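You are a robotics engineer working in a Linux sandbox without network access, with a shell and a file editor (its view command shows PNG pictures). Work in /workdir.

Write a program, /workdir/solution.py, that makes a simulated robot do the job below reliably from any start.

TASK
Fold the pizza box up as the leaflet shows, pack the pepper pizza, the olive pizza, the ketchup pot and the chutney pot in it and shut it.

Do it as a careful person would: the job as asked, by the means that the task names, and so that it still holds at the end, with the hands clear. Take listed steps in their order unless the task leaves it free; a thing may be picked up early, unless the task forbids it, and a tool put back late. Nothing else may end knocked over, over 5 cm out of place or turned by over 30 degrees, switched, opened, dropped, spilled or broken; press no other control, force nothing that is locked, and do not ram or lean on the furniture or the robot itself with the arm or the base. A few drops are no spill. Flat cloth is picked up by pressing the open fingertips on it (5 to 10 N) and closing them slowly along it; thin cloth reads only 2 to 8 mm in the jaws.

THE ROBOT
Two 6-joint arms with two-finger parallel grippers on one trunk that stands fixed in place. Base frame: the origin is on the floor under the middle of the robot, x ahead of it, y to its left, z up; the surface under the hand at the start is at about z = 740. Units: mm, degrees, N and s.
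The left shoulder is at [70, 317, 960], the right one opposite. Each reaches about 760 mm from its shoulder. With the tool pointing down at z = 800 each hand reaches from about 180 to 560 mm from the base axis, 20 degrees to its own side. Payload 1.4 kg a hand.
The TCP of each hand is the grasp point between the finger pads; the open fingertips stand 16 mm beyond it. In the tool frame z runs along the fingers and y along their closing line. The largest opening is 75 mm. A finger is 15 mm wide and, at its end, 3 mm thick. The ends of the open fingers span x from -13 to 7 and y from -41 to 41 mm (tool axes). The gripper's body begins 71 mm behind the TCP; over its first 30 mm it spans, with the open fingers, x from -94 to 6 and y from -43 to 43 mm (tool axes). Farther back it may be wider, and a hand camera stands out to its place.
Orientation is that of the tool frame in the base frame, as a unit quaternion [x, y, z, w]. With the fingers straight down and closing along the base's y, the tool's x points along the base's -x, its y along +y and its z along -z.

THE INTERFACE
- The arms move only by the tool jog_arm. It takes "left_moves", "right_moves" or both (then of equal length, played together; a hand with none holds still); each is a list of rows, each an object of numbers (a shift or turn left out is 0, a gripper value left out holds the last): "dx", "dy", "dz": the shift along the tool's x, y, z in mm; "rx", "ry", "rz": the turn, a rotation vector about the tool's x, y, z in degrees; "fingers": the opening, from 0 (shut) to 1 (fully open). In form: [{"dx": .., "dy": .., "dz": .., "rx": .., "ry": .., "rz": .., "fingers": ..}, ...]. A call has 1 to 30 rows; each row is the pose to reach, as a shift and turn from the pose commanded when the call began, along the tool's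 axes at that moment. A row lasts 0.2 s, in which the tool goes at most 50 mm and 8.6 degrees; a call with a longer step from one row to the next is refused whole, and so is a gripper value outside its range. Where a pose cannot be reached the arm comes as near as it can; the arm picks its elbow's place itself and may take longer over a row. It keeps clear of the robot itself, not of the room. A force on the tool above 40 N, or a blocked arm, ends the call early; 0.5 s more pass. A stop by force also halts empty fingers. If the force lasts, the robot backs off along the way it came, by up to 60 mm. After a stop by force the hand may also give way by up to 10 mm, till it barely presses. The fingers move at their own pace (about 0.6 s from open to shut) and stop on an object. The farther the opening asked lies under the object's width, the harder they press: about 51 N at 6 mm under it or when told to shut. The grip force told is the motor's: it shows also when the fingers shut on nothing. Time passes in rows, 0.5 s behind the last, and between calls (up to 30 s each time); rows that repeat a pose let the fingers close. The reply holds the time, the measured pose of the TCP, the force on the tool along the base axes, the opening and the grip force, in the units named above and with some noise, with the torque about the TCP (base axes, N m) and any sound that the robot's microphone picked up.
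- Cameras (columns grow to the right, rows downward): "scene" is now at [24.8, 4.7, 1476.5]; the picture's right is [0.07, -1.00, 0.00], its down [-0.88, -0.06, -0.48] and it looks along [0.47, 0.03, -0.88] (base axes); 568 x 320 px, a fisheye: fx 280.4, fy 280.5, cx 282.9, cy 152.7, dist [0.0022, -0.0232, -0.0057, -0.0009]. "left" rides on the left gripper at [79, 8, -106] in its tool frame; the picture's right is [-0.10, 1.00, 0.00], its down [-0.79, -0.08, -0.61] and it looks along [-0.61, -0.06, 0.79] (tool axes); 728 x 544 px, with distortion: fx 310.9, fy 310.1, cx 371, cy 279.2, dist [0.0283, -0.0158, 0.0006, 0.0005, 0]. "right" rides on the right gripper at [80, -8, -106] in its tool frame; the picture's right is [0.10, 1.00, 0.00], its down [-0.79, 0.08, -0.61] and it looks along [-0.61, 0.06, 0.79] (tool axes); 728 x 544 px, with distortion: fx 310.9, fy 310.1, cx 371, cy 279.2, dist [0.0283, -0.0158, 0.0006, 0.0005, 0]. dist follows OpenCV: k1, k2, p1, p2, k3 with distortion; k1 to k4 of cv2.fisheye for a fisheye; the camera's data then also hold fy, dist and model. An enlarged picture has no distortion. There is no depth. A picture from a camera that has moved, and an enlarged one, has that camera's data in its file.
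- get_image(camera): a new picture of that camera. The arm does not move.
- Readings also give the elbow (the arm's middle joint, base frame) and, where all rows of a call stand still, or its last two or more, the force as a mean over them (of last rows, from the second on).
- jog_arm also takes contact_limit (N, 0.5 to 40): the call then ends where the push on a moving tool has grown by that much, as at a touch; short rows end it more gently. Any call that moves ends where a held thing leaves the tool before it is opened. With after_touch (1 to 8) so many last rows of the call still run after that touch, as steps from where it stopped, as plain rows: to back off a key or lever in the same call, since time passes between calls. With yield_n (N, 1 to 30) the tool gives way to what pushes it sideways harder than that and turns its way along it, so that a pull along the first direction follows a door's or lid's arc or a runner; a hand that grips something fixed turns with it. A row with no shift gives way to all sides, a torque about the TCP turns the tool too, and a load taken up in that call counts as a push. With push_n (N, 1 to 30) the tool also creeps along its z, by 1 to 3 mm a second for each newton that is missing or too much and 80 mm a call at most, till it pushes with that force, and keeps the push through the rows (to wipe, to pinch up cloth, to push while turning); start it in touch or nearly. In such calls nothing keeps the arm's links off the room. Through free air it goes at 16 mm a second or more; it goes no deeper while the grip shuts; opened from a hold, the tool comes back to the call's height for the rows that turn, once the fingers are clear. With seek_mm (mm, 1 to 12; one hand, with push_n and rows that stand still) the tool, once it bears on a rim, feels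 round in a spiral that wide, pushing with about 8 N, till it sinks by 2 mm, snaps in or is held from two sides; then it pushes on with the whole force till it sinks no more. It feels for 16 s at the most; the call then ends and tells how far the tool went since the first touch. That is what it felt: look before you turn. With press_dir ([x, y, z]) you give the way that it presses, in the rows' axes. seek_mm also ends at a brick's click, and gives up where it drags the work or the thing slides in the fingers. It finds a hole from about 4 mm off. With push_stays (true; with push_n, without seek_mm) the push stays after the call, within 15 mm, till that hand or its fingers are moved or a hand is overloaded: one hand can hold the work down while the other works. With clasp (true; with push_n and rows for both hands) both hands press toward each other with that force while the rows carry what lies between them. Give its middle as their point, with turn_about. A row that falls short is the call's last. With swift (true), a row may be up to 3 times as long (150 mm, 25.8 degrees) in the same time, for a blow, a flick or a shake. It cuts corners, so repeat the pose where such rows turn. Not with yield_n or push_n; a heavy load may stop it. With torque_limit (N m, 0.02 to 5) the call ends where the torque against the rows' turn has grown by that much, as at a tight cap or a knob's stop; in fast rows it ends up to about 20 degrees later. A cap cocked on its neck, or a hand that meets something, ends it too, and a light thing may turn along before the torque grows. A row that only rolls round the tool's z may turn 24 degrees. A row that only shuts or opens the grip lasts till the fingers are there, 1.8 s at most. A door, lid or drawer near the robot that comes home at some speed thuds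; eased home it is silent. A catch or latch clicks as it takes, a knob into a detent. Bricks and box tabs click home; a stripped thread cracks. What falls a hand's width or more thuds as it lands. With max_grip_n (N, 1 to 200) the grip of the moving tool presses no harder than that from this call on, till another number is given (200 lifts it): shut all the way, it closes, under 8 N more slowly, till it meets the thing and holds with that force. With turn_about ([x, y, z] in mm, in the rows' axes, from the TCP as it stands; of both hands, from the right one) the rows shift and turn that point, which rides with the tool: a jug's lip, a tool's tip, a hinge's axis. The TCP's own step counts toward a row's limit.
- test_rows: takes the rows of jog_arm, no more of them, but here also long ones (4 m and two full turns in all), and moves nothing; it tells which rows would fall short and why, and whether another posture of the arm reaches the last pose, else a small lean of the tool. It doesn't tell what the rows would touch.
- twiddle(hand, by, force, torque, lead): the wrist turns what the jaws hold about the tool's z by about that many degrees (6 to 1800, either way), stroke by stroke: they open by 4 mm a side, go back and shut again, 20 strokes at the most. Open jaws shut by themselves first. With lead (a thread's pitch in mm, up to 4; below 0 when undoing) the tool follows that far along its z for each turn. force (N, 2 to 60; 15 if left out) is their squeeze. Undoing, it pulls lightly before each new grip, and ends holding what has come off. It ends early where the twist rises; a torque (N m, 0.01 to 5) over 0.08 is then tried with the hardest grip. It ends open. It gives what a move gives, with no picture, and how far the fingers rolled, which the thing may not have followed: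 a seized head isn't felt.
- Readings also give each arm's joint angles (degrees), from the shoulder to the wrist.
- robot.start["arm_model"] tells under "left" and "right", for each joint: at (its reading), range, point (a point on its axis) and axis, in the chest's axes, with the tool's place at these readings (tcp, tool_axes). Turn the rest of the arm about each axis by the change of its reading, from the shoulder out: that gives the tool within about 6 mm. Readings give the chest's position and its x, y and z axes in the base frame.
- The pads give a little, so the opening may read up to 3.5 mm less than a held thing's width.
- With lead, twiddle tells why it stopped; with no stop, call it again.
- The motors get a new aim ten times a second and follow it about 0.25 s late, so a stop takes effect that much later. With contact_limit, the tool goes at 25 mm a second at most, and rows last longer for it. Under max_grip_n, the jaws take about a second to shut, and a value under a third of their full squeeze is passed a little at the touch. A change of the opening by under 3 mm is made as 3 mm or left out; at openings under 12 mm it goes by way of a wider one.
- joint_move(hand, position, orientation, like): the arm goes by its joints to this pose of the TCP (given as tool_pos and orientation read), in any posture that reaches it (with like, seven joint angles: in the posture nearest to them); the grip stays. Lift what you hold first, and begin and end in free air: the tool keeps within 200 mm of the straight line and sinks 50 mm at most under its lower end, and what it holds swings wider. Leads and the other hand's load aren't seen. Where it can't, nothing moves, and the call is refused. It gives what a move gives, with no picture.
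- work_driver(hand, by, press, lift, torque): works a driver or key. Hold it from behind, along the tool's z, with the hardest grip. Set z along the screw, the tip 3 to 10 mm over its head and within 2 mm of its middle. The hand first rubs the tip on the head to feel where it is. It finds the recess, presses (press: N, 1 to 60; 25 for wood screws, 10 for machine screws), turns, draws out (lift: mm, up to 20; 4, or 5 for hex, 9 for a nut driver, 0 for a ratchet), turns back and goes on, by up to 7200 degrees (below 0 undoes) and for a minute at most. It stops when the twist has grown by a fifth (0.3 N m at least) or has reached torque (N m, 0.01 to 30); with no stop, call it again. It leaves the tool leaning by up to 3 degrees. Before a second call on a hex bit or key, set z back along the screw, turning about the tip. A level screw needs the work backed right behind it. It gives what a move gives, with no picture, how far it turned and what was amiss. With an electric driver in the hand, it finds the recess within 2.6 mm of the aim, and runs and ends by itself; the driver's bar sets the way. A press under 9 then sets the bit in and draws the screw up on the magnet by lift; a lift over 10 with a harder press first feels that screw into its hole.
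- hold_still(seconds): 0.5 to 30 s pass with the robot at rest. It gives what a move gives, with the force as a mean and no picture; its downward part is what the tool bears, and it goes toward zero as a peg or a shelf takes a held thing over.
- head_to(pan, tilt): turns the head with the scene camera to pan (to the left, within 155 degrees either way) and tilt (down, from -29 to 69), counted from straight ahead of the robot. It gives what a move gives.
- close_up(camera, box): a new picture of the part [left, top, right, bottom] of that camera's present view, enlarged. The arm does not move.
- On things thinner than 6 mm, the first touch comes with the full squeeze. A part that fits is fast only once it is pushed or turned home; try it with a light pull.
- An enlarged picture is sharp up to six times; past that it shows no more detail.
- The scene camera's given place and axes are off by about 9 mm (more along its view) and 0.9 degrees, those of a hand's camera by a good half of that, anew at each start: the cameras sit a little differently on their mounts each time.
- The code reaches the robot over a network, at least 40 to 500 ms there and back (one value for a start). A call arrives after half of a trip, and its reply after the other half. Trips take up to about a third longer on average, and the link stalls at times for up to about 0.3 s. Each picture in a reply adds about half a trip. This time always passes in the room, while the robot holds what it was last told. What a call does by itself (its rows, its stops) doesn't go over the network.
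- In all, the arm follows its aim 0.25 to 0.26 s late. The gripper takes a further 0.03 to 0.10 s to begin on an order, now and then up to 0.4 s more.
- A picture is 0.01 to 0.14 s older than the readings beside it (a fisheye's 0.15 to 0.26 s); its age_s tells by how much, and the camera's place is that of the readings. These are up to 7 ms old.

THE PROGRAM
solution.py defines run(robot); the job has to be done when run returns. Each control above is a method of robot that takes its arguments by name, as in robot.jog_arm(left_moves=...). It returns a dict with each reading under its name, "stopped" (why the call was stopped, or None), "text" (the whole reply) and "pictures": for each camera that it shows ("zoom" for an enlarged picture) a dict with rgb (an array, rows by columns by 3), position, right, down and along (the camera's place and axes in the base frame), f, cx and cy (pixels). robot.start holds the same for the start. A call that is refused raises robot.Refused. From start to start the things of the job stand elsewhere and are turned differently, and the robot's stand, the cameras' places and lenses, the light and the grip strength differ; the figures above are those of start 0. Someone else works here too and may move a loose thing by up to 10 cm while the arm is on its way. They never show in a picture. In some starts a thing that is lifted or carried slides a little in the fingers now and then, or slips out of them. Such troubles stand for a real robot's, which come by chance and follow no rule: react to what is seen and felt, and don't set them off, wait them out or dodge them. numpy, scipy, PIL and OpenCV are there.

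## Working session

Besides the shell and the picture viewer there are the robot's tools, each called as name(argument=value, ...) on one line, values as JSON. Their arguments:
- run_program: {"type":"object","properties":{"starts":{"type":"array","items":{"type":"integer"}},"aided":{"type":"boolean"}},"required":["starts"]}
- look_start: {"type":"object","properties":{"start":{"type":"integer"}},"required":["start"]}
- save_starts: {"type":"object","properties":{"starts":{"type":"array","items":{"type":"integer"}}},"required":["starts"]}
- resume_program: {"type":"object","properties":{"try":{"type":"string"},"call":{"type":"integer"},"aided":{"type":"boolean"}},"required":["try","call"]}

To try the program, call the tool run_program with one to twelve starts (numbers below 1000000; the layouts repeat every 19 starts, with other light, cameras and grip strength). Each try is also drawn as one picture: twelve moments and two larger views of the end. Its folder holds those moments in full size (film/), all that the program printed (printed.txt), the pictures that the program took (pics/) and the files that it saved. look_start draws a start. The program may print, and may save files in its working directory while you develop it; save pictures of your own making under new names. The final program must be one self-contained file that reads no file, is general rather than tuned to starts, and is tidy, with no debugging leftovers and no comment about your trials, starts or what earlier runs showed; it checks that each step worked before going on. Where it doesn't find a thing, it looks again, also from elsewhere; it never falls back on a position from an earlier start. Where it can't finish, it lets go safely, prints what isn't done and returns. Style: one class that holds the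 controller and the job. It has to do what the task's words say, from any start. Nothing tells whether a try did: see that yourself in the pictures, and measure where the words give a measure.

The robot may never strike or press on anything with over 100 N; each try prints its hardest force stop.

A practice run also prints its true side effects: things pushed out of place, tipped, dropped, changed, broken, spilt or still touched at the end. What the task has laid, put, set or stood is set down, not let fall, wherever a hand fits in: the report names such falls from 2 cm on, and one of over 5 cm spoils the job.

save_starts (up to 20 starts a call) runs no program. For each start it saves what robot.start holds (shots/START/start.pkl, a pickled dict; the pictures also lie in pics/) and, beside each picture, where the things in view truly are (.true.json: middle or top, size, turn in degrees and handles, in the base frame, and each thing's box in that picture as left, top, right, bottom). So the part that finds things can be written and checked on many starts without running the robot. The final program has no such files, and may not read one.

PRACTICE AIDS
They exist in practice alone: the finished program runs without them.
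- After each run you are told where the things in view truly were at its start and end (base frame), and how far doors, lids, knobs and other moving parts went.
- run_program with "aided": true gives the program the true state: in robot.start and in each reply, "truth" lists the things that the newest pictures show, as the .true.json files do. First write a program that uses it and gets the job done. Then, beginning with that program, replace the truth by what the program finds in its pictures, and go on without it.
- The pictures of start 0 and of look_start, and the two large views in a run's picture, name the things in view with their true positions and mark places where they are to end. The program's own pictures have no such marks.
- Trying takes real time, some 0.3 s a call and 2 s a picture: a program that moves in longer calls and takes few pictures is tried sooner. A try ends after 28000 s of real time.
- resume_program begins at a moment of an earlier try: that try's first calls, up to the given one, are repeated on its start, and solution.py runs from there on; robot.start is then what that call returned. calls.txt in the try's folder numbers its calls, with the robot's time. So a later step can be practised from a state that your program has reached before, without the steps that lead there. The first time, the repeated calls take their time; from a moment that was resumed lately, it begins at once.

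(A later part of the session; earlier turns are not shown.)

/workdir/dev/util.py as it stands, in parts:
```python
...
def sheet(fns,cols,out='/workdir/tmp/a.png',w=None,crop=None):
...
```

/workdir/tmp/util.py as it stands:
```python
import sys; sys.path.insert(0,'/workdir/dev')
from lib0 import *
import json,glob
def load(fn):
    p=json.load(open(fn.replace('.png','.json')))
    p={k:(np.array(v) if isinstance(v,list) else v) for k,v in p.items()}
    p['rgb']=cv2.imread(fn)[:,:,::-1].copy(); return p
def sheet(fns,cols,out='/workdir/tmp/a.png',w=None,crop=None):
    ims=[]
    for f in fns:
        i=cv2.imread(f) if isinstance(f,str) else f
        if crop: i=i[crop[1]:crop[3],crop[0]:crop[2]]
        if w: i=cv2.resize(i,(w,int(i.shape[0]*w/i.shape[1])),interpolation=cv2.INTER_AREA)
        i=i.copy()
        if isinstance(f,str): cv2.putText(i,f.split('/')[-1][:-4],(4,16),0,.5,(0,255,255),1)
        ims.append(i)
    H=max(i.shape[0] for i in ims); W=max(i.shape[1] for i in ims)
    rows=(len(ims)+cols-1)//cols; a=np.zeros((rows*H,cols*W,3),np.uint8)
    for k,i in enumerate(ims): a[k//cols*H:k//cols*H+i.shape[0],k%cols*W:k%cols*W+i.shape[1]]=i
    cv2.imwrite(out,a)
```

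```bash
cd /workdir; cat tmp/fb_out.txt; tmp/g 066_start13 0 999 'plan|place|LOOKED|slide' 150 | tail -22;  tmp/g 066_start13 0 999 | awk '/plan fold the inner/{n++} n==1' | head -40
```

```text
/workdir/solution.py:707: RuntimeWarning: All-NaN slice encountered
  self.palette[view['camera']] = np.nanmedian(np.concatenate(colours, 1), 1)
scene 84 bad 42 median err [1.01 1.25 0.26 0.04] t 1.0
hand 194 bad 144 median err [2.54 2.57 0.5  2.31] t 1.1
169 place turn in the left front ear 4.42 3.43 [344.8 11.6 170 ] box [344.8 -168.4 140 ]
169 slide turn in the left front ear 0.0 8 r{'spot': [-102.9, 55.0, 30.9], 'side': 'left'} box [344.8 -168.4 140 ]
184 plan turn in the left front ear 0.79 l{'flip': 1, 'lean': 0, 'most': 132, 'askew': 0} r{'spot': [-55.0, 60.0, 3.0]} box [345.8 10.6 171 ]
215 LOOKED turn in the left front ear RS=88 RFE=-18 RBE=-18 LS=88 LFE=79 LBE=-12 box[341 11 170]
215 place turn in the right front ear 3.52 3.06 [384.8 -149.4 132.5] box [344.8 10.6 170 ]
215 slide turn in the right front ear 0.0 8 r{'spot': [-102.8, 55.0, 30.9], 'side': 'left'} box [344.8 10.6 170 ]
231 plan turn in the right front ear 0.16 l{'flip': -1, 'lean': 0, 'most': 145, 'askew': 0} r{'spot': [-55.0, 60.0, 3.0]} box [384.8 -149.4 133 ]
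255 LOOKED turn in the right front ear RS=88 RFE=85 RBE=-18 LS=87 LFE=78 LBE=-12 box[381 -149 133]
255 plan fold the inner wall 0.77 r{'lean': -13, 'flip': -1} box [384.8 -149.4 133 ]
291 LOOKED fold the inner wall RS=88 RFE=85 RBE=-18 WT=11 IW=4 LS=87 LFE=78 LBE=-12 box[346 -178 134]
291 plan fold the inner wall 0.75 r{'lean': -13, 'flip': -1} box [349.8 -178.4 134 ]
328 LOOKED fold the inner wall RS=89 RFE=85 RBE=-18 WT=12 IW=6 LS=87 LFE=78 LBE=-12 box[318 -199 133]
328 plan fold the inner wall 0.82 r{'lean': -13, 'flip': -1} box [321.8 -199.4 133 ]
365 LOOKED fold the inner wall RS=89 RFE=85 RBE=-18 WT=13 IW=6 LS=87 LFE=78 LBE=-12 box[288 -222 132]
365 plan fold the inner wall 0.82 r{'lean': -13, 'flip': -1} box [291.8 -222.4 132 ]
404 LOOKED fold the inner wall RS=89 RFE=85 RBE=-18 WT=12 IW=6 LS=87 LFE=78 LBE=-12 box[260 -247 132]
404 place fold the inner wall 5.33 3.33 [363.8 -187.4 117 ] box [263.8 -247.4 132 ]
404 slide fold the inner wall 0.0 8 r{'spot': [-103.1, -55.0, 30.9], 'side': 'left'} box [263.8 -247.4 132 ]
418 plan fold the inner wall 0.54 r{'lean': -13, 'flip': 1} box [364.8 -188.4 118 ]
458 LOOKED fold the inner wall RS=89 RFE=84 RBE=-18 WT=13 IW=7 LS=86 LFE=76 LBE=-12 box[314 -210 118]
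458 plan fold the inner wall 0.54 r{'lean': -13, 'flip': 1} box [317.8 -210.4 118 ]
491 LOOKED fold the inner wall RS=89 RFE=84 RBE=-18 WT=15 IW=18 LS=86 LFE=76 LBE=-12 box[266 -236 118]
255 plan fold the inner wall 0.77 r{'lean': -13, 'flip': -1} box [384.8 -149.4 133 ]
262 squeeze28 a-0 d18 h-0 t-3 w69 r [21.6 -138.9 -0.2] F [-0.8 1.9 25.9] w 64.0 g 16.8 box[382 -148 133]
263 to 17 t10 w63 r [21.8 -138.9 -0.4] F [-0 -3.5 20.7] w 58.5 g 11.3 WT=9 IW=9 box[381 -149 133]
264 to 31 t20 w62 r [21.4 -136.1 -0.7] F [-1.4 -9.2 15.1] w 57.4 g 9.6 WT=15 IW=14 box[380 -149 133]
265 to 47 t32 w59 r [21.5 -135.3 -0.9] F [0.5 -3.1 13.9] w 53.9 g 6.0 WT=26 box[377 -152 133]
266 to 58 t38 w57 r [21.8 -134.1 -1.5] F [-1.5 -9.1 13.5] w 50.4 g 9.5 IW=17 box[373 -155 133]
268 rest r [23.2 -135.4 28.5] F [-0 0.7 -4.3] w 75.0 g 0.1 WT=8 IW=2 box[367 -161 133]
280 squeeze22 a10 d20 h9 t-2 w69 r [21.7 -135.9 1.3] F [0.2 4.5 22 ] w 65.1 g 12.4 box[366 -161 133]
281 to 23 t7 w64 r [20.5 -138.2 0.5] F [0.5 -3.7 20.7] w 58.7 g 12.2 WT=15 IW=7 box[366 -161 133]
282 to 38 t18 w62 r [20.7 -137.3 0.7] F [-0.3 -5.7 12.5] w 54.8 g 6.8 WT=22 IW=13 box[365 -162 133]
283 to 54 t30 w59 r [21.5 -129.1 -1 ] F [0.6 -7 15.9] w 51.5 g 5.5 WT=28 IW=16 box[356 -168 133]
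284 to 66 t38 w56 r [21.1 -129 -1.1] F [1 -7.3 13.2] w 49.7 g 6.1 WT=32 IW=20 box[355 -170 133]
286 rest r [22 -131.4 32 ] F [-1.4 -1.3 -4.5] w 74.6 g 0.0 WT=11 IW=4 box[346 -178 134]
291 LOOKED fold the inner wall RS=88 RFE=85 RBE=-18 WT=11 IW=4 LS=87 LFE=78 LBE=-12 box[346 -178 134]
```

```bash
cd /workdir; for r in 066_start4 066_start18; do echo == $r; tmp/g $r 0 999 | awk '/plan fold the inner/{n++} /plan lock/{n=99} n>=1&&n<=2' | grep -v -e place -e slide | sed -E 's/ F \[[^ ]+ ([^ ]+) ([^ ]+) ?\]/ F \1 \2/; s/\[[-0-9.]+ ([-0-9.]+) ([-0-9.]+) ?\] F/\1 \2 F/' | head -42; done
```

```text
== 066_start4
316 plan fold the inner wall 0.89 l{'lean': -13, 'flip': -1} box [365.5 -143.4 145 ]
325 squeeze22 a-0 d18 h-0 t-3 w69 l -136.2 -1.7 F -0.4 26 w 64.1 g 17.0 box[370 -146 145]
326 to 17 t10 w63 l -139.5 0.2 F -2.5 24.5 w 57.8 g 11.1 WT=8 IW=8 box[370 -146 145]
327 to 31 t20 w62 l -138.3 0.5 F -4 23.4 w 56.7 g 8.7 WT=14 IW=14 box[370 -146 145]
328 to 47 t32 w59 l -138.4 1.3 F -6.5 23.8 w 54.0 g 7.4 WT=21 IW=20 box[370 -146 145]
329 to 58 t38 w57 l -141.6 1.9 F -9.2 21 w 50.0 g 9.0 IW=25 box[370 -146 145]
331 rest l -141.5 22.6 F 0.6 -3.1 w 74.5 g 0.0 WT=5 IW=6 box[368 -148 144]
343 squeeze21 a11 d20 h10 t-2 w69 l -135.4 -1.6 F -0.7 22.1 w 63.0 g 12.0 box[368 -148 144]
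344 to 25 t7 w62 l -140.2 -0.4 F -0.7 23.9 w 55.3 g 9.7 WT=11 IW=14 box[368 -148 144]
345 to 40 t18 w60 l -139.3 0.3 F -3.3 22 w 53.5 g 6.7 WT=17 IW=20 box[368 -148 144]
346 to 57 t30 w56 l -140.1 1.9 F -6.8 21.3 w 49.9 g 5.5 WT=21 IW=28 box[368 -148 144]
347 to 68 t38 w54 l -137.6 3.2 F -9.2 25.5 w 46.3 g 0.0 RFE=88 RS=92 IW=35 box[363 -150 143]
348 rest l -139.5 27.8 F 5.3 -2.9 w 74.9 g 0.1 WT=7 RFE=86 RS=90 IW=14 box[357 -154 144]
357 squeeze12 a21 d22 h18 t-2 w69 l -128.7 -0.6 F 0.2 24.3 w 68.8 g 9.0 box[358 -154 144]
358 to 36 t7 w67 l -127.2 -0.7 F -1.1 23.2 w 66.8 g 8.1 WT=12 IW=23 box[358 -154 144]
359 to 52 t18 w63 l -130.2 -0.3 F -0.2 24.3 w 59.0 g 7.6 WT=18 IW=32 box[358 -154 144]
360 to 69 t30 w58 l -130.3 1.1 F -3.6 26 w 53.8 g 0.0 WT=21 IW=46 box[358 -154 144]
361 to 89 t38 w49 l -133.4 1.8 F -2.3 24.9 w 48.2 g 5.4 WT=17 IW=60 box[358 -154 144]
362 to 111 t38 w33 l -141.2 3.2 F -3.7 23.4 w 40.3 g 13.6 WT=8 IW=63 box[355 -157 144]
364 rest l -141 31.2 F 1.9 -3.8 w 75.1 g 0.0 WT=6 IW=30 box[355 -157 144]
374 squeeze12 a36 d28 h29 t-2 w69 l -125.7 -1.4 F 0.8 25.2 w 61.9 g 5.4 WT=9 IW=38 box[356 -156 144]
375 to 52 t7 w63 l -122 -1.1 F -0.8 25.3 w 60.7 g 0.1 WT=13 IW=43 box[356 -156 144]
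376 to 70 t17 w58 l -120.4 -1.3 F -2.2 27.5 w 57.1 g 0.1 WT=17 IW=54 box[356 -156 144]
377 to 90 t27 w49 l -119.8 -1.7 F -3.2 28.6 w 45.9 g 0.1 WT=21 RFE=89 IW=71 box[356 -156 144]
378 to 111 t37 w37 l -119.7 -0.7 F -1.6 29.5 w 36.5 g 0.0 RFE=92 RS=92 IW=90 box[356 -156 144]
379 to 135 t44 w21 l -121.9 1.6 F -0 25.3 w 17.6 g 0.1 RFE=86 RS=90 IW=124 box[356 -156 144]
380 to 144 t45 w17 l -121.8 2.1 F -0.6 25.7 w 14.2 g 0.1 WT=19 IW=133 box[356 -156 144]
381 dwell l -122.2 1.8 F 3.4 24.9 w 16.2 g 0.1 WT=15 box[356 -156 144]
383 rest l -124.5 26.4 F 6.8 -1.7 w 74.5 g 0.0 WT=9 IW=79 box[355 -156 144]
388 LOOKED fold the inner wall WT=9 RFE=86 RS=90 LS=87 IW=79 LFE=84 LBE=-13 RBE=-21 box[355 -156 144]
== 066_start18
363 plan fold the inner wall 0.7 r{'lean': -13, 'flip': -1} box [371.6 -168.9 112.4]
373 UNSETTLED right [-0.4 -4.8 4.8] q [24.8 70.5 40.4 71.2 103.2 92.7] lack [-0 0.1 1 -0.1 -0.3 -0.2] trim [-0.1 -0.3 0.1 -0.2 0.3 0.1] F -6.7 1.7
376 squeeze22 a-0 d18 h-0 t-3 w69 r -135.8 1.2 F 0.6 23.1 w 66.4 g 15.9 box[367 -169 112]
377 to 17 t10 w66 r -140.2 2.2 F -4 15.6 w 58.5 g 3.3 WT=9 IW=8 box[367 -169 112]
378 to 31 t20 w64 r -134.5 0.4 F -5.2 12.5 w 56.6 g 0.1 WT=0 IW=-0 box[364 -171 112]
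379 rest r -136.3 31.9 F 0.5 -4 w 74.5 g 0.0 box[357 -174 112]
388 UNSETTLED right [-0.4 -4.4 2.9] q [24.7 66.5 48.7 67.3 102.9 92.5] lack [0.1 -0.5 1.7 -0.7 -0 -0 ] trim [0 -0.3 -0 -0.1 -0.5 -0.7] F -4.3 -0.2
391 squeeze22 a0 d18 h0 t-3 w69 r -135.7 1.2 F -2.6 24 w 66.6 g 16.8 box[357 -174 112]
392 to 17 t10 w66 r -139.2 1.8 F -4.8 17.3 w 59.6 g 6.7 WT=9 IW=8 box[357 -174 112]
393 to 31 t20 w64 r -134.3 0.1 F -8.8 12.3 w 57.1 g 3.2 WT=14 IW=13 box[354 -175 112]
394 to 47 t32 w62 r -131.9 -1.2 F -6.8 13.5 w 52.9 g 0.1 WT=1 IW=-1 box[350 -176 112]
395 rest r -134.4 31 F 0.1 -4.5 w 74.5 g 0.0 box[342 -179 112]
406 squeeze22 a0 d18 h0 t-3 w69 r -135 0.8 F -1.6 25.7 w 68.6 g 17.8 box[344 -178 112]
407 to 17 t10 w68 r -139.9 1.3 F -3.1 19.3 w 61.0 g 8.3 WT=9 IW=7 box[344 -178 112]
408 to 31 t20 w66 r -137.3 -0.3 F -6.6 14.1 w 58.5 g 5.1 WT=16 IW=13 box[344 -178 112]
409 to 47 t32 w64 r -134.4 -1.3 F -5 14.3 w 54.3 g 0.1 WT=4 IW=-1 box[339 -179 112]
410 rest r -138.4 28.6 F -1 -4.4 w 75.0 g 0.0 box[334 -182 112]
415 LOOKED fold the inner wall RS=87 RBE=-14 RFE=85 LS=88 WT=4 LBE=-13 LFE=85 box[334 -182 112]
415 plan fold the inner wall 0.68 r{'lean': -13, 'flip': -1} box [338.7 -182.1 112.4]
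425 squeeze22 a2 d18 h2 t-3 w69 r -132.1 1.3 F -2.1 25.4 w 70.0 g 18.0 box[334 -182 112]
426 to 19 t10 w69 r -136.5 1.8 F -3.6 18 w 62.2 g 5.3 WT=13 IW=7 box[334 -182 112]
427 to 34 t21 w67 r -133.1 0.4 F -7.9 12.3 w 59.6 g 3.7 WT=20 IW=12 box[333 -182 112]
428 to 49 t33 w65 r -129.8 -1 F -5.4 13.8 w 56.3 g 0.1 WT=29 IW=14 box[327 -183 111]
429 rest r -131.8 33.9 F -0.1 -4.8 w 74.5 g 0.1 WT=8 IW=-1 box[318 -187 111]
441 squeeze15 a8 d19 h7 t-2 w69 r -135 1.5 F -2.3 22.9 w 66.1 g 11.2 box[318 -187 111]
442 to 25 t10 w65 r -135.9 1.3 F -4.6 18.6 w 60.5 g 8.6 WT=18 IW=6 box[317 -187 111]
443 to 40 t21 w62 r -134.4 0 F -8.1 12.2 w 54.6 g 5.9 WT=24 IW=10 box[314 -188 111]
444 to 57 t34 w59 r -130.3 -1.1 F -4.9 16.6 w 51.0 g 4.5 WT=30 IW=14 box[306 -189 111]
445 STOPPED  3 (right hand): the held thing left the tool
445 to 63 t38 w58 r -139.3 5.7 F -3 3.6 w 47.6 g 3.7 WT=34 box[305 -190 111]
446 rest r -133.9 23.9 F -0.1 -5.3 w 75.0 g 0.0 WT=12 IW=-0 box[303 -190 111]
457 squeeze17 a12 d20 h10 t-2 w69 r -129.1 1.4 F 3.6 23.9 w 68.9 g 12.2 WT=10 box[300 -192 111]
458 to 25 t7 w68 r -126.2 0.5 F -2.8 23.2 w 68.0 g 7.4 WT=18 IW=4 box[300 -192 111]
459 to 40 t18 w65 r -130.5 0.5 F -6.9 12.9 w 59.1 g 6.3 WT=27 IW=9 box[300 -192 111]
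460 to 57 t30 w62 r -127.8 -1 F -6.4 16.1 w 54.0 g 2.9 WT=34 IW=13 box[293 -192 110]
461 to 69 t38 w59 r -126.2 -1 F -7.1 13.3 w 51.5 g 4.1 WT=39 box[289 -194 110]
463 rest r -125.4 26.5 F -1.1 -4.8 w 75.0 g 0.0 WT=14 IW=0 box[283 -196 110]
468 LOOKED fold the inner wall RS=87 RBE=-14 RFE=84 LS=88 WT=14 LBE=-13 LFE=85 box[283 -196 110]
```

```bash
cd /workdir; for r in 066_start4 066_start12; do echo == $r; tmp/g $r 0 999 | awk '/plan lock/{n++} n>=1&&n<=2' | grep -v -e place -e slide | head -30; done
```

```text
== 066_start4
388 plan lock the front wall 0.59 l{'x': 20, 'lean': -15, 'flip': -1} r{'spot': [-55.0, 70.0, 3.0]} box [351.5 -152.4 144 ]
395 hold r [-50.8 73.3 -0.8] F [0 2 24.9] w 0.0 g 40.5 box[356 -156 144]
404 grip l [22.4 -152.9 27.8] F [1.1 0.5 0.4] w 2.3 g 32.3 box[356 -156 144]
405 lifted l [22 -128.5 69.8] F [10.3 -7.4 -2.8] w 2.3 g 32.6 FW=35 IW=64 BW=2 box[356 -156 144] tilt2
406 rest l [20.9 -143.6 87.8] F [-1.5 0.7 -3.9] w 40.3 g 0.0 FW=14 IW=69 BW=0 box[356 -156 144]
413 wall l [16.9 -93.6 40.9] F [2.9 -5.3 -2.3] w 75.1 g 1.3 FW=87 RFE=89 RS=88 LS=85 LFE=89 box[356 -156 144]
414 tilted l [18.8 -98.8 41.1] F [-0 -2.5 1 ] w 75.1 g 1.1 FW=82 box[356 -156 144]
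416 STOPPED  20 (left hand): the held thing left the tool
417 down l [17.2 -91.7 19.1] F [5.1 -4.1 8.4] w 28.3 g 3.7 FW=90 WT=22 IW=127 box[355 -156 144]
419 pinch l [16.5 -92.1 15.4] F [9.9 -3.2 5 ] w 8.3 g 52.4 WT=57 LS=88 IW=122 box[355 -156 144]
420 eased l [16.2 -94.4 15.1] F [9.3 -2.5 4.3] w 9.4 g 7.4 IW=120 box[355 -156 144]
421 dragged l [17.2 -94.6 9.5] F [0.4 1.2 8.8] w 9.2 g 5.4 WT=60 box[355 -156 144]
423 pinch l [19.8 -92.1 7.6] F [-1.4 0 -0.2] w 8.3 g 52.1 WT=57 IW=122 box[355 -156 145]
424 eased l [19.5 -94.4 7.5] F [-7 1.7 0.1] w 9.4 g 6.4 WT=59 IW=120 box[355 -156 145]
425 dragged l [20.5 -94.9 4.4] F [-1.2 0.3 8.8] w 9.4 g 5.6 box[355 -156 145]
427 pinch l [19.9 -90.7 6.2] F [-5.5 1.9 3.2] w 8.5 g 36.6 box[354 -157 145]
428 eased l [19 -94.3 5.8] F [9.7 -0.6 0.6] w 8.5 g 36.9 box[354 -157 145]
429 dragged l [20 -94.5 3.6] F [8.9 -1.4 11.2] w 8.5 g 36.7 box[354 -157 145]
430 rest l [15.8 -110 72.2] F [-1.4 -0.6 -2.8] w 39.4 g 0.1 FW=52 WT=33 RFE=86 IW=80 LFE=85 box[361 -154 142]
435 LOOKED lock the front wall FW=52 WT=33 RFE=86 RS=89 LS=87 IW=80 LFE=85 LBE=-13 RBE=-21 box[361 -154 142]
435 plan lock the front wall 0.59 l{'x': 20, 'lean': -15, 'flip': -1} r{'spot': [-55.0, 70.0, 3.0]} box [357.5 -150.4 142 ]
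442 hold r [-50.4 72.8 -0.5] F [-0.1 3.2 25.5] w 0.0 g 36.8 box[361 -154 142]
450 wall l [19 -92 40] F [3.3 -5.7 -4.3] w 75.1 g 0.0 FW=90 RFE=90 LFE=91 box[361 -154 142]
451 tilted l [20.6 -96.6 42.6] F [10.1 -1.7 -0.1] w 75.1 g 0.1 FW=86 LFE=89 box[361 -154 142]
453 down l [20.9 -91.7 16.8] F [9.3 -4.4 4.8] w 28.6 g 1.8 FW=89 WT=43 IW=109 box[360 -154 143]
455 pinch l [18.8 -92.7 11.3] F [-9.1 0.9 0.8] w 8.3 g 50.5 WT=57 IW=122 box[360 -154 143]
456 eased l [18.8 -95.6 11.2] F [3.3 1.2 -0.4] w 9.4 g 6.7 IW=120 box[360 -154 143]
457 dragged l [19.9 -95.4 8.6] F [2 -0.3 8 ] w 9.2 g 5.9 WT=60 box[360 -154 143]
459 pinch l [21.1 -92.4 7.6] F [-1.8 0.9 -0.1] w 8.5 g 40.0 WT=58 box[359 -154 143]
460 eased l [20.8 -95.5 7.3] F [7.1 -0 -0.1] w 9.2 g 6.3 box[360 -154 143]
== 066_start12
335 plan lock the front wall 0.31 l{'x': 0, 'lean': 0, 'flip': -1} r{'spot': [0.0, 70.0, 3.0]} box [349.5 -13 161.3]
342 hold r [1.7 72.3 -1 ] F [0.2 0.8 23.4] w 0.0 g 30.3 box[351 -11 161]
347 grip l [-0.8 -144.5 30.2] F [3.7 -0.2 -0.3] w 2.2 g 31.9 box[351 -11 161]
348 lifted l [-0.6 -124.8 72.3] F [9.9 -7.8 -2.5] w 2.2 g 31.7 BW=4 FW=31 WT=71 IW=5 box[351 -12 161] tilt4
349 rest l [-3 -137 90] F [-1 0.6 -3.6] w 40.3 g 0.0 BW=0 FW=12 WT=76 IW=7 box[351 -11 161]
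360 wall l [0.3 -96.7 46.9] F [-6.1 -4.1 -1.5] w 75.0 g 0.4 RFE=95 LS=82 FW=87 WT=73 LFE=104 box[351 -11 161]
361 tilted l [0.7 -99.2 47.2] F [2.2 -1.8 1.2] w 75.0 g 0.3 RFE=90 FW=84 LFE=98 box[351 -11 161]
363 STOPPED  22 (left hand): the force on the tool passed its limit at 42 N (the readings are from after the stop)
374 LOOKED lock the front wall RBE=-12 RFE=85 RS=87 LBE=-11 LS=86 FW=51 WT=88 LFE=84 IW=7 box[350 -12 161]
386 slid r [-103 55.2 31.1] F [-6 -6.3 -1.5] w 2.4 g 27.3 box[372 9 160] tilt1
390 plan lock the front wall 0.59 l{'x': 20, 'lean': -15, 'flip': -1} r{'spot': [-55.0, 70.0, 3.0]} box [369.4 8.2 160.3]
397 hold r [-52.3 75.1 -1.9] F [1.2 2.8 25.4] w 0.0 g 30.3 box[371 9 160]
406 wall l [18.3 -93.5 42.1] F [2.6 -6.6 -5 ] w 75.0 g 0.0 RFE=102 FW=91 WT=75 LFE=104 box[371 9 160] tilt1
407 tilted l [20.3 -99.2 43 ] F [1.6 -3.1 1.4] w 75.0 g 0.6 RFE=91 FW=86 LFE=91 box[371 9 160]
409 STOPPED  22 (left hand): the held thing left the tool
410 down l [19 -93.3 18.7] F [-1.3 -3.2 8.5] w 29.0 g 3.8 RS=91 LS=91 FW=90 WT=99 IW=49 box[370 8 161]
411 STOPPED  1 (left hand): the held thing left the tool
413 pinch l [18 -93.8 15.5] F [7.2 -3.5 6.7] w 18.5 g 38.8 FW=89 WT=84 LFE=90 IW=81 box[370 8 161]
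415 pinch l [17 -88.9 11.2] F [-6.7 2.6 2.2] w 8.6 g 51.0 RS=88 LS=89 WT=73 IW=107 box[368 2 161]
416 KEY jog_arm heard click, click
416 eased l [16.9 -92.5 10.5] F [-5.1 3.3 -0.5] w 9.5 g 5.8 WT=80 IW=100 box[368 3 161]
417 rest l [15.2 -107 76.9] F [-0.6 -0.5 -3.6] w 39.8 g 0.0 IW=98 box[368 3 161]
422 LOOKED lock the front wall RBE=-12 RFE=90 RS=89 LBE=-11 LS=89 FW=90 WT=81 LFE=90 IW=98 box[368 3 161]
422 plan turn in the left back ear 2.84 r{'flip': 1, 'lean': 0, 'most': 100, 'askew': 0} l{'spot': [55.0, -55.0, 3.0]} box [366.4 2.1 161.3]
433 hold l [54.9 -56.3 1.8] F [-2.5 1.2 22.3] w 0.0 g 40.0 box[368 3 161]
443 grip r [-109.8 134 33.4] F [5.8 6.7 1.5] w 2.2 g 26.1 box[368 3 161]
444 ear 23 r [-87.3 132.7 34.6] F [-2.6 -5 1.5] w 2.2 g 26.2 LBE=21 box[368 3 161]
445 ear 61 r [-65.7 113.8 35 ] F [-0.1 -0.4 3.8] w 2.2 g 26.7 LBE=60 box[368 3 161]
446 ear 100 r [-61.1 87.2 35.2] F [-3.3 -4.3 1.4] w 2.2 g 26.4 LBE=99 box[368 3 161]
449 rest r [-66.7 109.6 86.7] F [0.2 -0.5 -3.4] w 30.1 g 0.0 LBE=58 box[368 3 161]
```

```bash
cd /workdir; for r in 066_start16 066_start18; do echo == $r; tmp/g $r 0 330 | grep -B3 -E 'STOPPED.*force' | cut -c1-150 | head -16; done; echo; tmp/g 066_start3 0 999 | grep -B2 -E 'STOPPED.*force' | head -3;  tmp/g 066_start3 660 999 | tail -22 | cut -c1-150
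```

```text
== 066_start16
35 calibrated [-3.5 -1.6 -0.1] {'scene': (1, False, (0.6)), 'right': (6, True, (1.8)), 'left': (6, True, (1.6))}
37 things pepp[1.5 -1.7 -0.6] oliv[0.8 -1.9 -1 ] ketc[0.5 -2.5 42.1] chut[0.4 -2.5 42.1]
37 plan fold the right side 0.0 r{'lean': 0, 'flip': -1} box [346.5 -107.6 123.9]
45 STOPPED  4 (right hand): the force on the tool passed its limit at 40 N (the readings are from after the stop)
--
119 LOOKED fold the right side RS=85 RBE=-8 RFE=-8 box[350 -107 123]
119 plan fold the left side 0.0 r{'lean': 0, 'flip': 1} box [346.5 -108.6 122.9]
127 squeeze28 a0 d19 h0 t-2 w69 r [-84.8 28.9 -0 ] F [-0.8 1.9 25.6] w 69.0 g 23.2 box[352 -109 123]
128 STOPPED  4 (right hand): the force on the tool passed its limit at 40 N (the readings are from after the stop)
--
172 to 34 t7 w69 r [-80 31.7 0.2] F [-1.6 -1.5 26.8] w 66.7 g 11.8 LS=34 box[347 -101 124]
173 to 49 t18 w65 r [-79 32.2 0.5] F [-0.8 -1.7 26.8] w 62.3 g 7.5 LS=50 box[347 -101 124]
174 to 67 t30 w60 r [-80.4 30.2 0.9] F [-4.4 2.1 24.5] w 55.1 g 1.1 LS=66 box[346 -101 125]
175 STOPPED  4 (right hand): the force on the tool passed its limit at 40 N (the readings are from after the stop)
== 066_start18
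72 squeeze16 a3 d19 h3 t-2 w69 r [86.7 -61.4 1.2] F [1 -2.6 26.7] w 67.2 g 14.8 box[361 -156 115]
73 to 21 t10 w66 r [84.9 -62.2 2.2] F [2.9 -1.9 21.2] w 66.1 g 16.7 RS=22 box[361 -156 115]
74 to 35 t21 w64 r [87.1 -63.3 2.3] F [0.9 5.4 20 ] w 58.2 g 3.3 RS=32 box[362 -159 115]
75 STOPPED  2 (right hand): the force on the tool passed its limit at 40 N (the readings are from after the stop)

360 wall l [23.1 -94.2 43.9] F [6.8 -5 -2.1] w 75.0 g 1.9 RFE=100 FW=88 LFE=93 box[345 59 164]
361 tilted l [23.8 -98.7 43.8] F [5.8 -1.1 0.6] w 74.8 g 1.5 RFE=92 FW=84 LFE=89 box[345 59 164]
363 STOPPED  14 (left hand): the force on the tool passed its limit at 51 N (the readings are from after the stop)
705 squeeze12 a22 d30 h16 t-2 w69 r [78.1 285.7 -1.1] F [-0.7 -0.6 21.9] w 64.5 g 11.2 box[385 126 179]
706 to 36 t6 w63 r [75.2 284.8 0.1] F [0.6 -0.2 26.8] w 62.0 g 13.5 RW=36 box[385 126 179]
707 to 53 t15 w60 r [73.6 284.9 0.7] F [2.7 1.5 25.9] w 58.5 g 9.7 RW=52 box[385 126 179]
708 to 70 t24 w56 r [74.1 285.4 1.2] F [3.1 0.7 23.7] w 53.0 g 0.1 RW=68 box[385 126 179]
709 to 90 t35 w49 r [75.6 286 1.8] F [2 0.3 20.4] w 47.2 g 0.1 RW=82 box[385 126 179]
710 STOPPED  3 (right hand): the held thing left the tool
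711 STOPPED  1 (right hand): the held thing left the tool
712 to 112 t38 w36 r [81.6 285.7 3.7] F [7.4 3.7 16.3] w 34.5 g 9.0 RW=68 box[389 130 -178]
713 to 136 t43 w21 r [81.3 287.1 5.7] F [4.5 -1.1 19.8] w 31.5 g 11.5 RW=77 box[389 130 -178]
715 rest r [82.4 284.9 25.4] F [-2.6 -0.9 -3.8] w 74.5 g 0.1 RW=42 box[389 130 -178]
725 squeeze12 a42 d35 h21 t4 w69 r [67.4 285.7 -0.1] F [-0.2 1.8 22.1] w 61.5 g 2.9 RW=51 box[389 130 -178]
726 to 58 t12 w63 r [66 286.2 0.1] F [3.2 -0.6 26.8] w 60.8 g 0.0 RW=60 box[389 130 -178]
727 to 77 t20 w57 r [65.1 286.4 0.2] F [3 -1 28.3] w 56.8 g 0.2 RW=74 box[389 130 -178]
728 to 97 t29 w47 r [65.6 286.7 1.2] F [0.4 -0.7 24.8] w 44.0 g 0.0 RW=98 box[389 130 -178]
729 to 120 t35 w33 r [65.6 287.1 1.5] F [-0 -1.7 22.4] w 32.5 g 0.1 RW=118 box[389 130 -178]
730 to 144 t44 w21 r [67.7 287.9 2.5] F [0.3 -1.2 19.2] w 17.0 g 0.9 RW=145 box[389 130 -178]
731 STOPPED  3 (right hand): the force on the tool passed its limit at 56 N (the readings are from after the stop)
734 KEY jog_arm right hand out of reach row 1 (row 1: joint 4 at its end; short by 15.0 mm and 0.0 degrees)
735 KEY jog_arm right hand out of reach row 1 (row 1: joint 4 at its end; short by 27.0 mm and 7.0 degrees)
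736 STOPPED  2 (right hand): the arm was blocked (hand on something outside)
736 KEY jog_arm right hand out of reach row 1 (row 1: joint 4 at its end; short by 26.0 mm and 7.0 degrees)
736 END ['fold the right wing'] RS=89 RBE=85 RFE=90 FW=90 WT=81 LS=90 IW=98 LBE=86 LW=103 LFE=90 RW=80 F=58 box[385 122 -179]
```

```bash
cd /workdir; ls runs/066_start3/film | tail -4; tmp/g 066_start3 660 704 'plan|place|slid'; grep -E '^\[73[0-6]' runs/066_start3/log.txt | head -3 | cut -c1-250; tail -8 runs/066_start3/calls.txt | cut -c1-200; cd tmp; python - <<'E'
from util import *
f=sorted(glob.glob('/workdir/runs/066_start3/film/*')); sheet(f[-2:],2,w=600)
E
```

```text
08_962s.png
09_1191s.png
10_1398s.png
11_1657s.png
665 place fold the right wing inf 2.31 [397.4 121.8 177.7] box [397.4 121.8 162.7]
665 slide fold the right wing 0.0 8 l{'spot': [102.2, -55.0, 30.9], 'side': 'right'} box [397.4 121.8 162.7]
674 slid l [102.2 -55.1 30.8] F [-1 0.5 1 ] w 2.5 g 26.8 box[387 127 179]
678 plan fold the right wing 0.37 r{'lean': 0, 'flip': -1} box [400.4 121.8 177.7]
[730 1645s] KEY jog_arm stops so far 1, the hardest at 51 N
[730 1645s] to 144 t44 w21 r tip [ 67.7 287.9   2.5] F [ 0.3 -1.2 19.2] lag [-9.9  0.4 -3.8] w 17.0 g 0.9 RW=145 box[ 389.  130. -178.]
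[731 1647s] STOPPED stopped in row 3 (right hand): the force on the tool passed its limit at 56 N (the readings are from after the stop); the commanded pose is now the measured one
729 1643.5 s jog_arm
730 1645.3 s jog_arm
731 1646.8 s jog_arm
732 1648.2 s jog_arm
733 1650.4 s jog_arm
734 1652.0 s jog_arm
735 1654.3 s jog_arm
736 1656.4 s jog_arm
```

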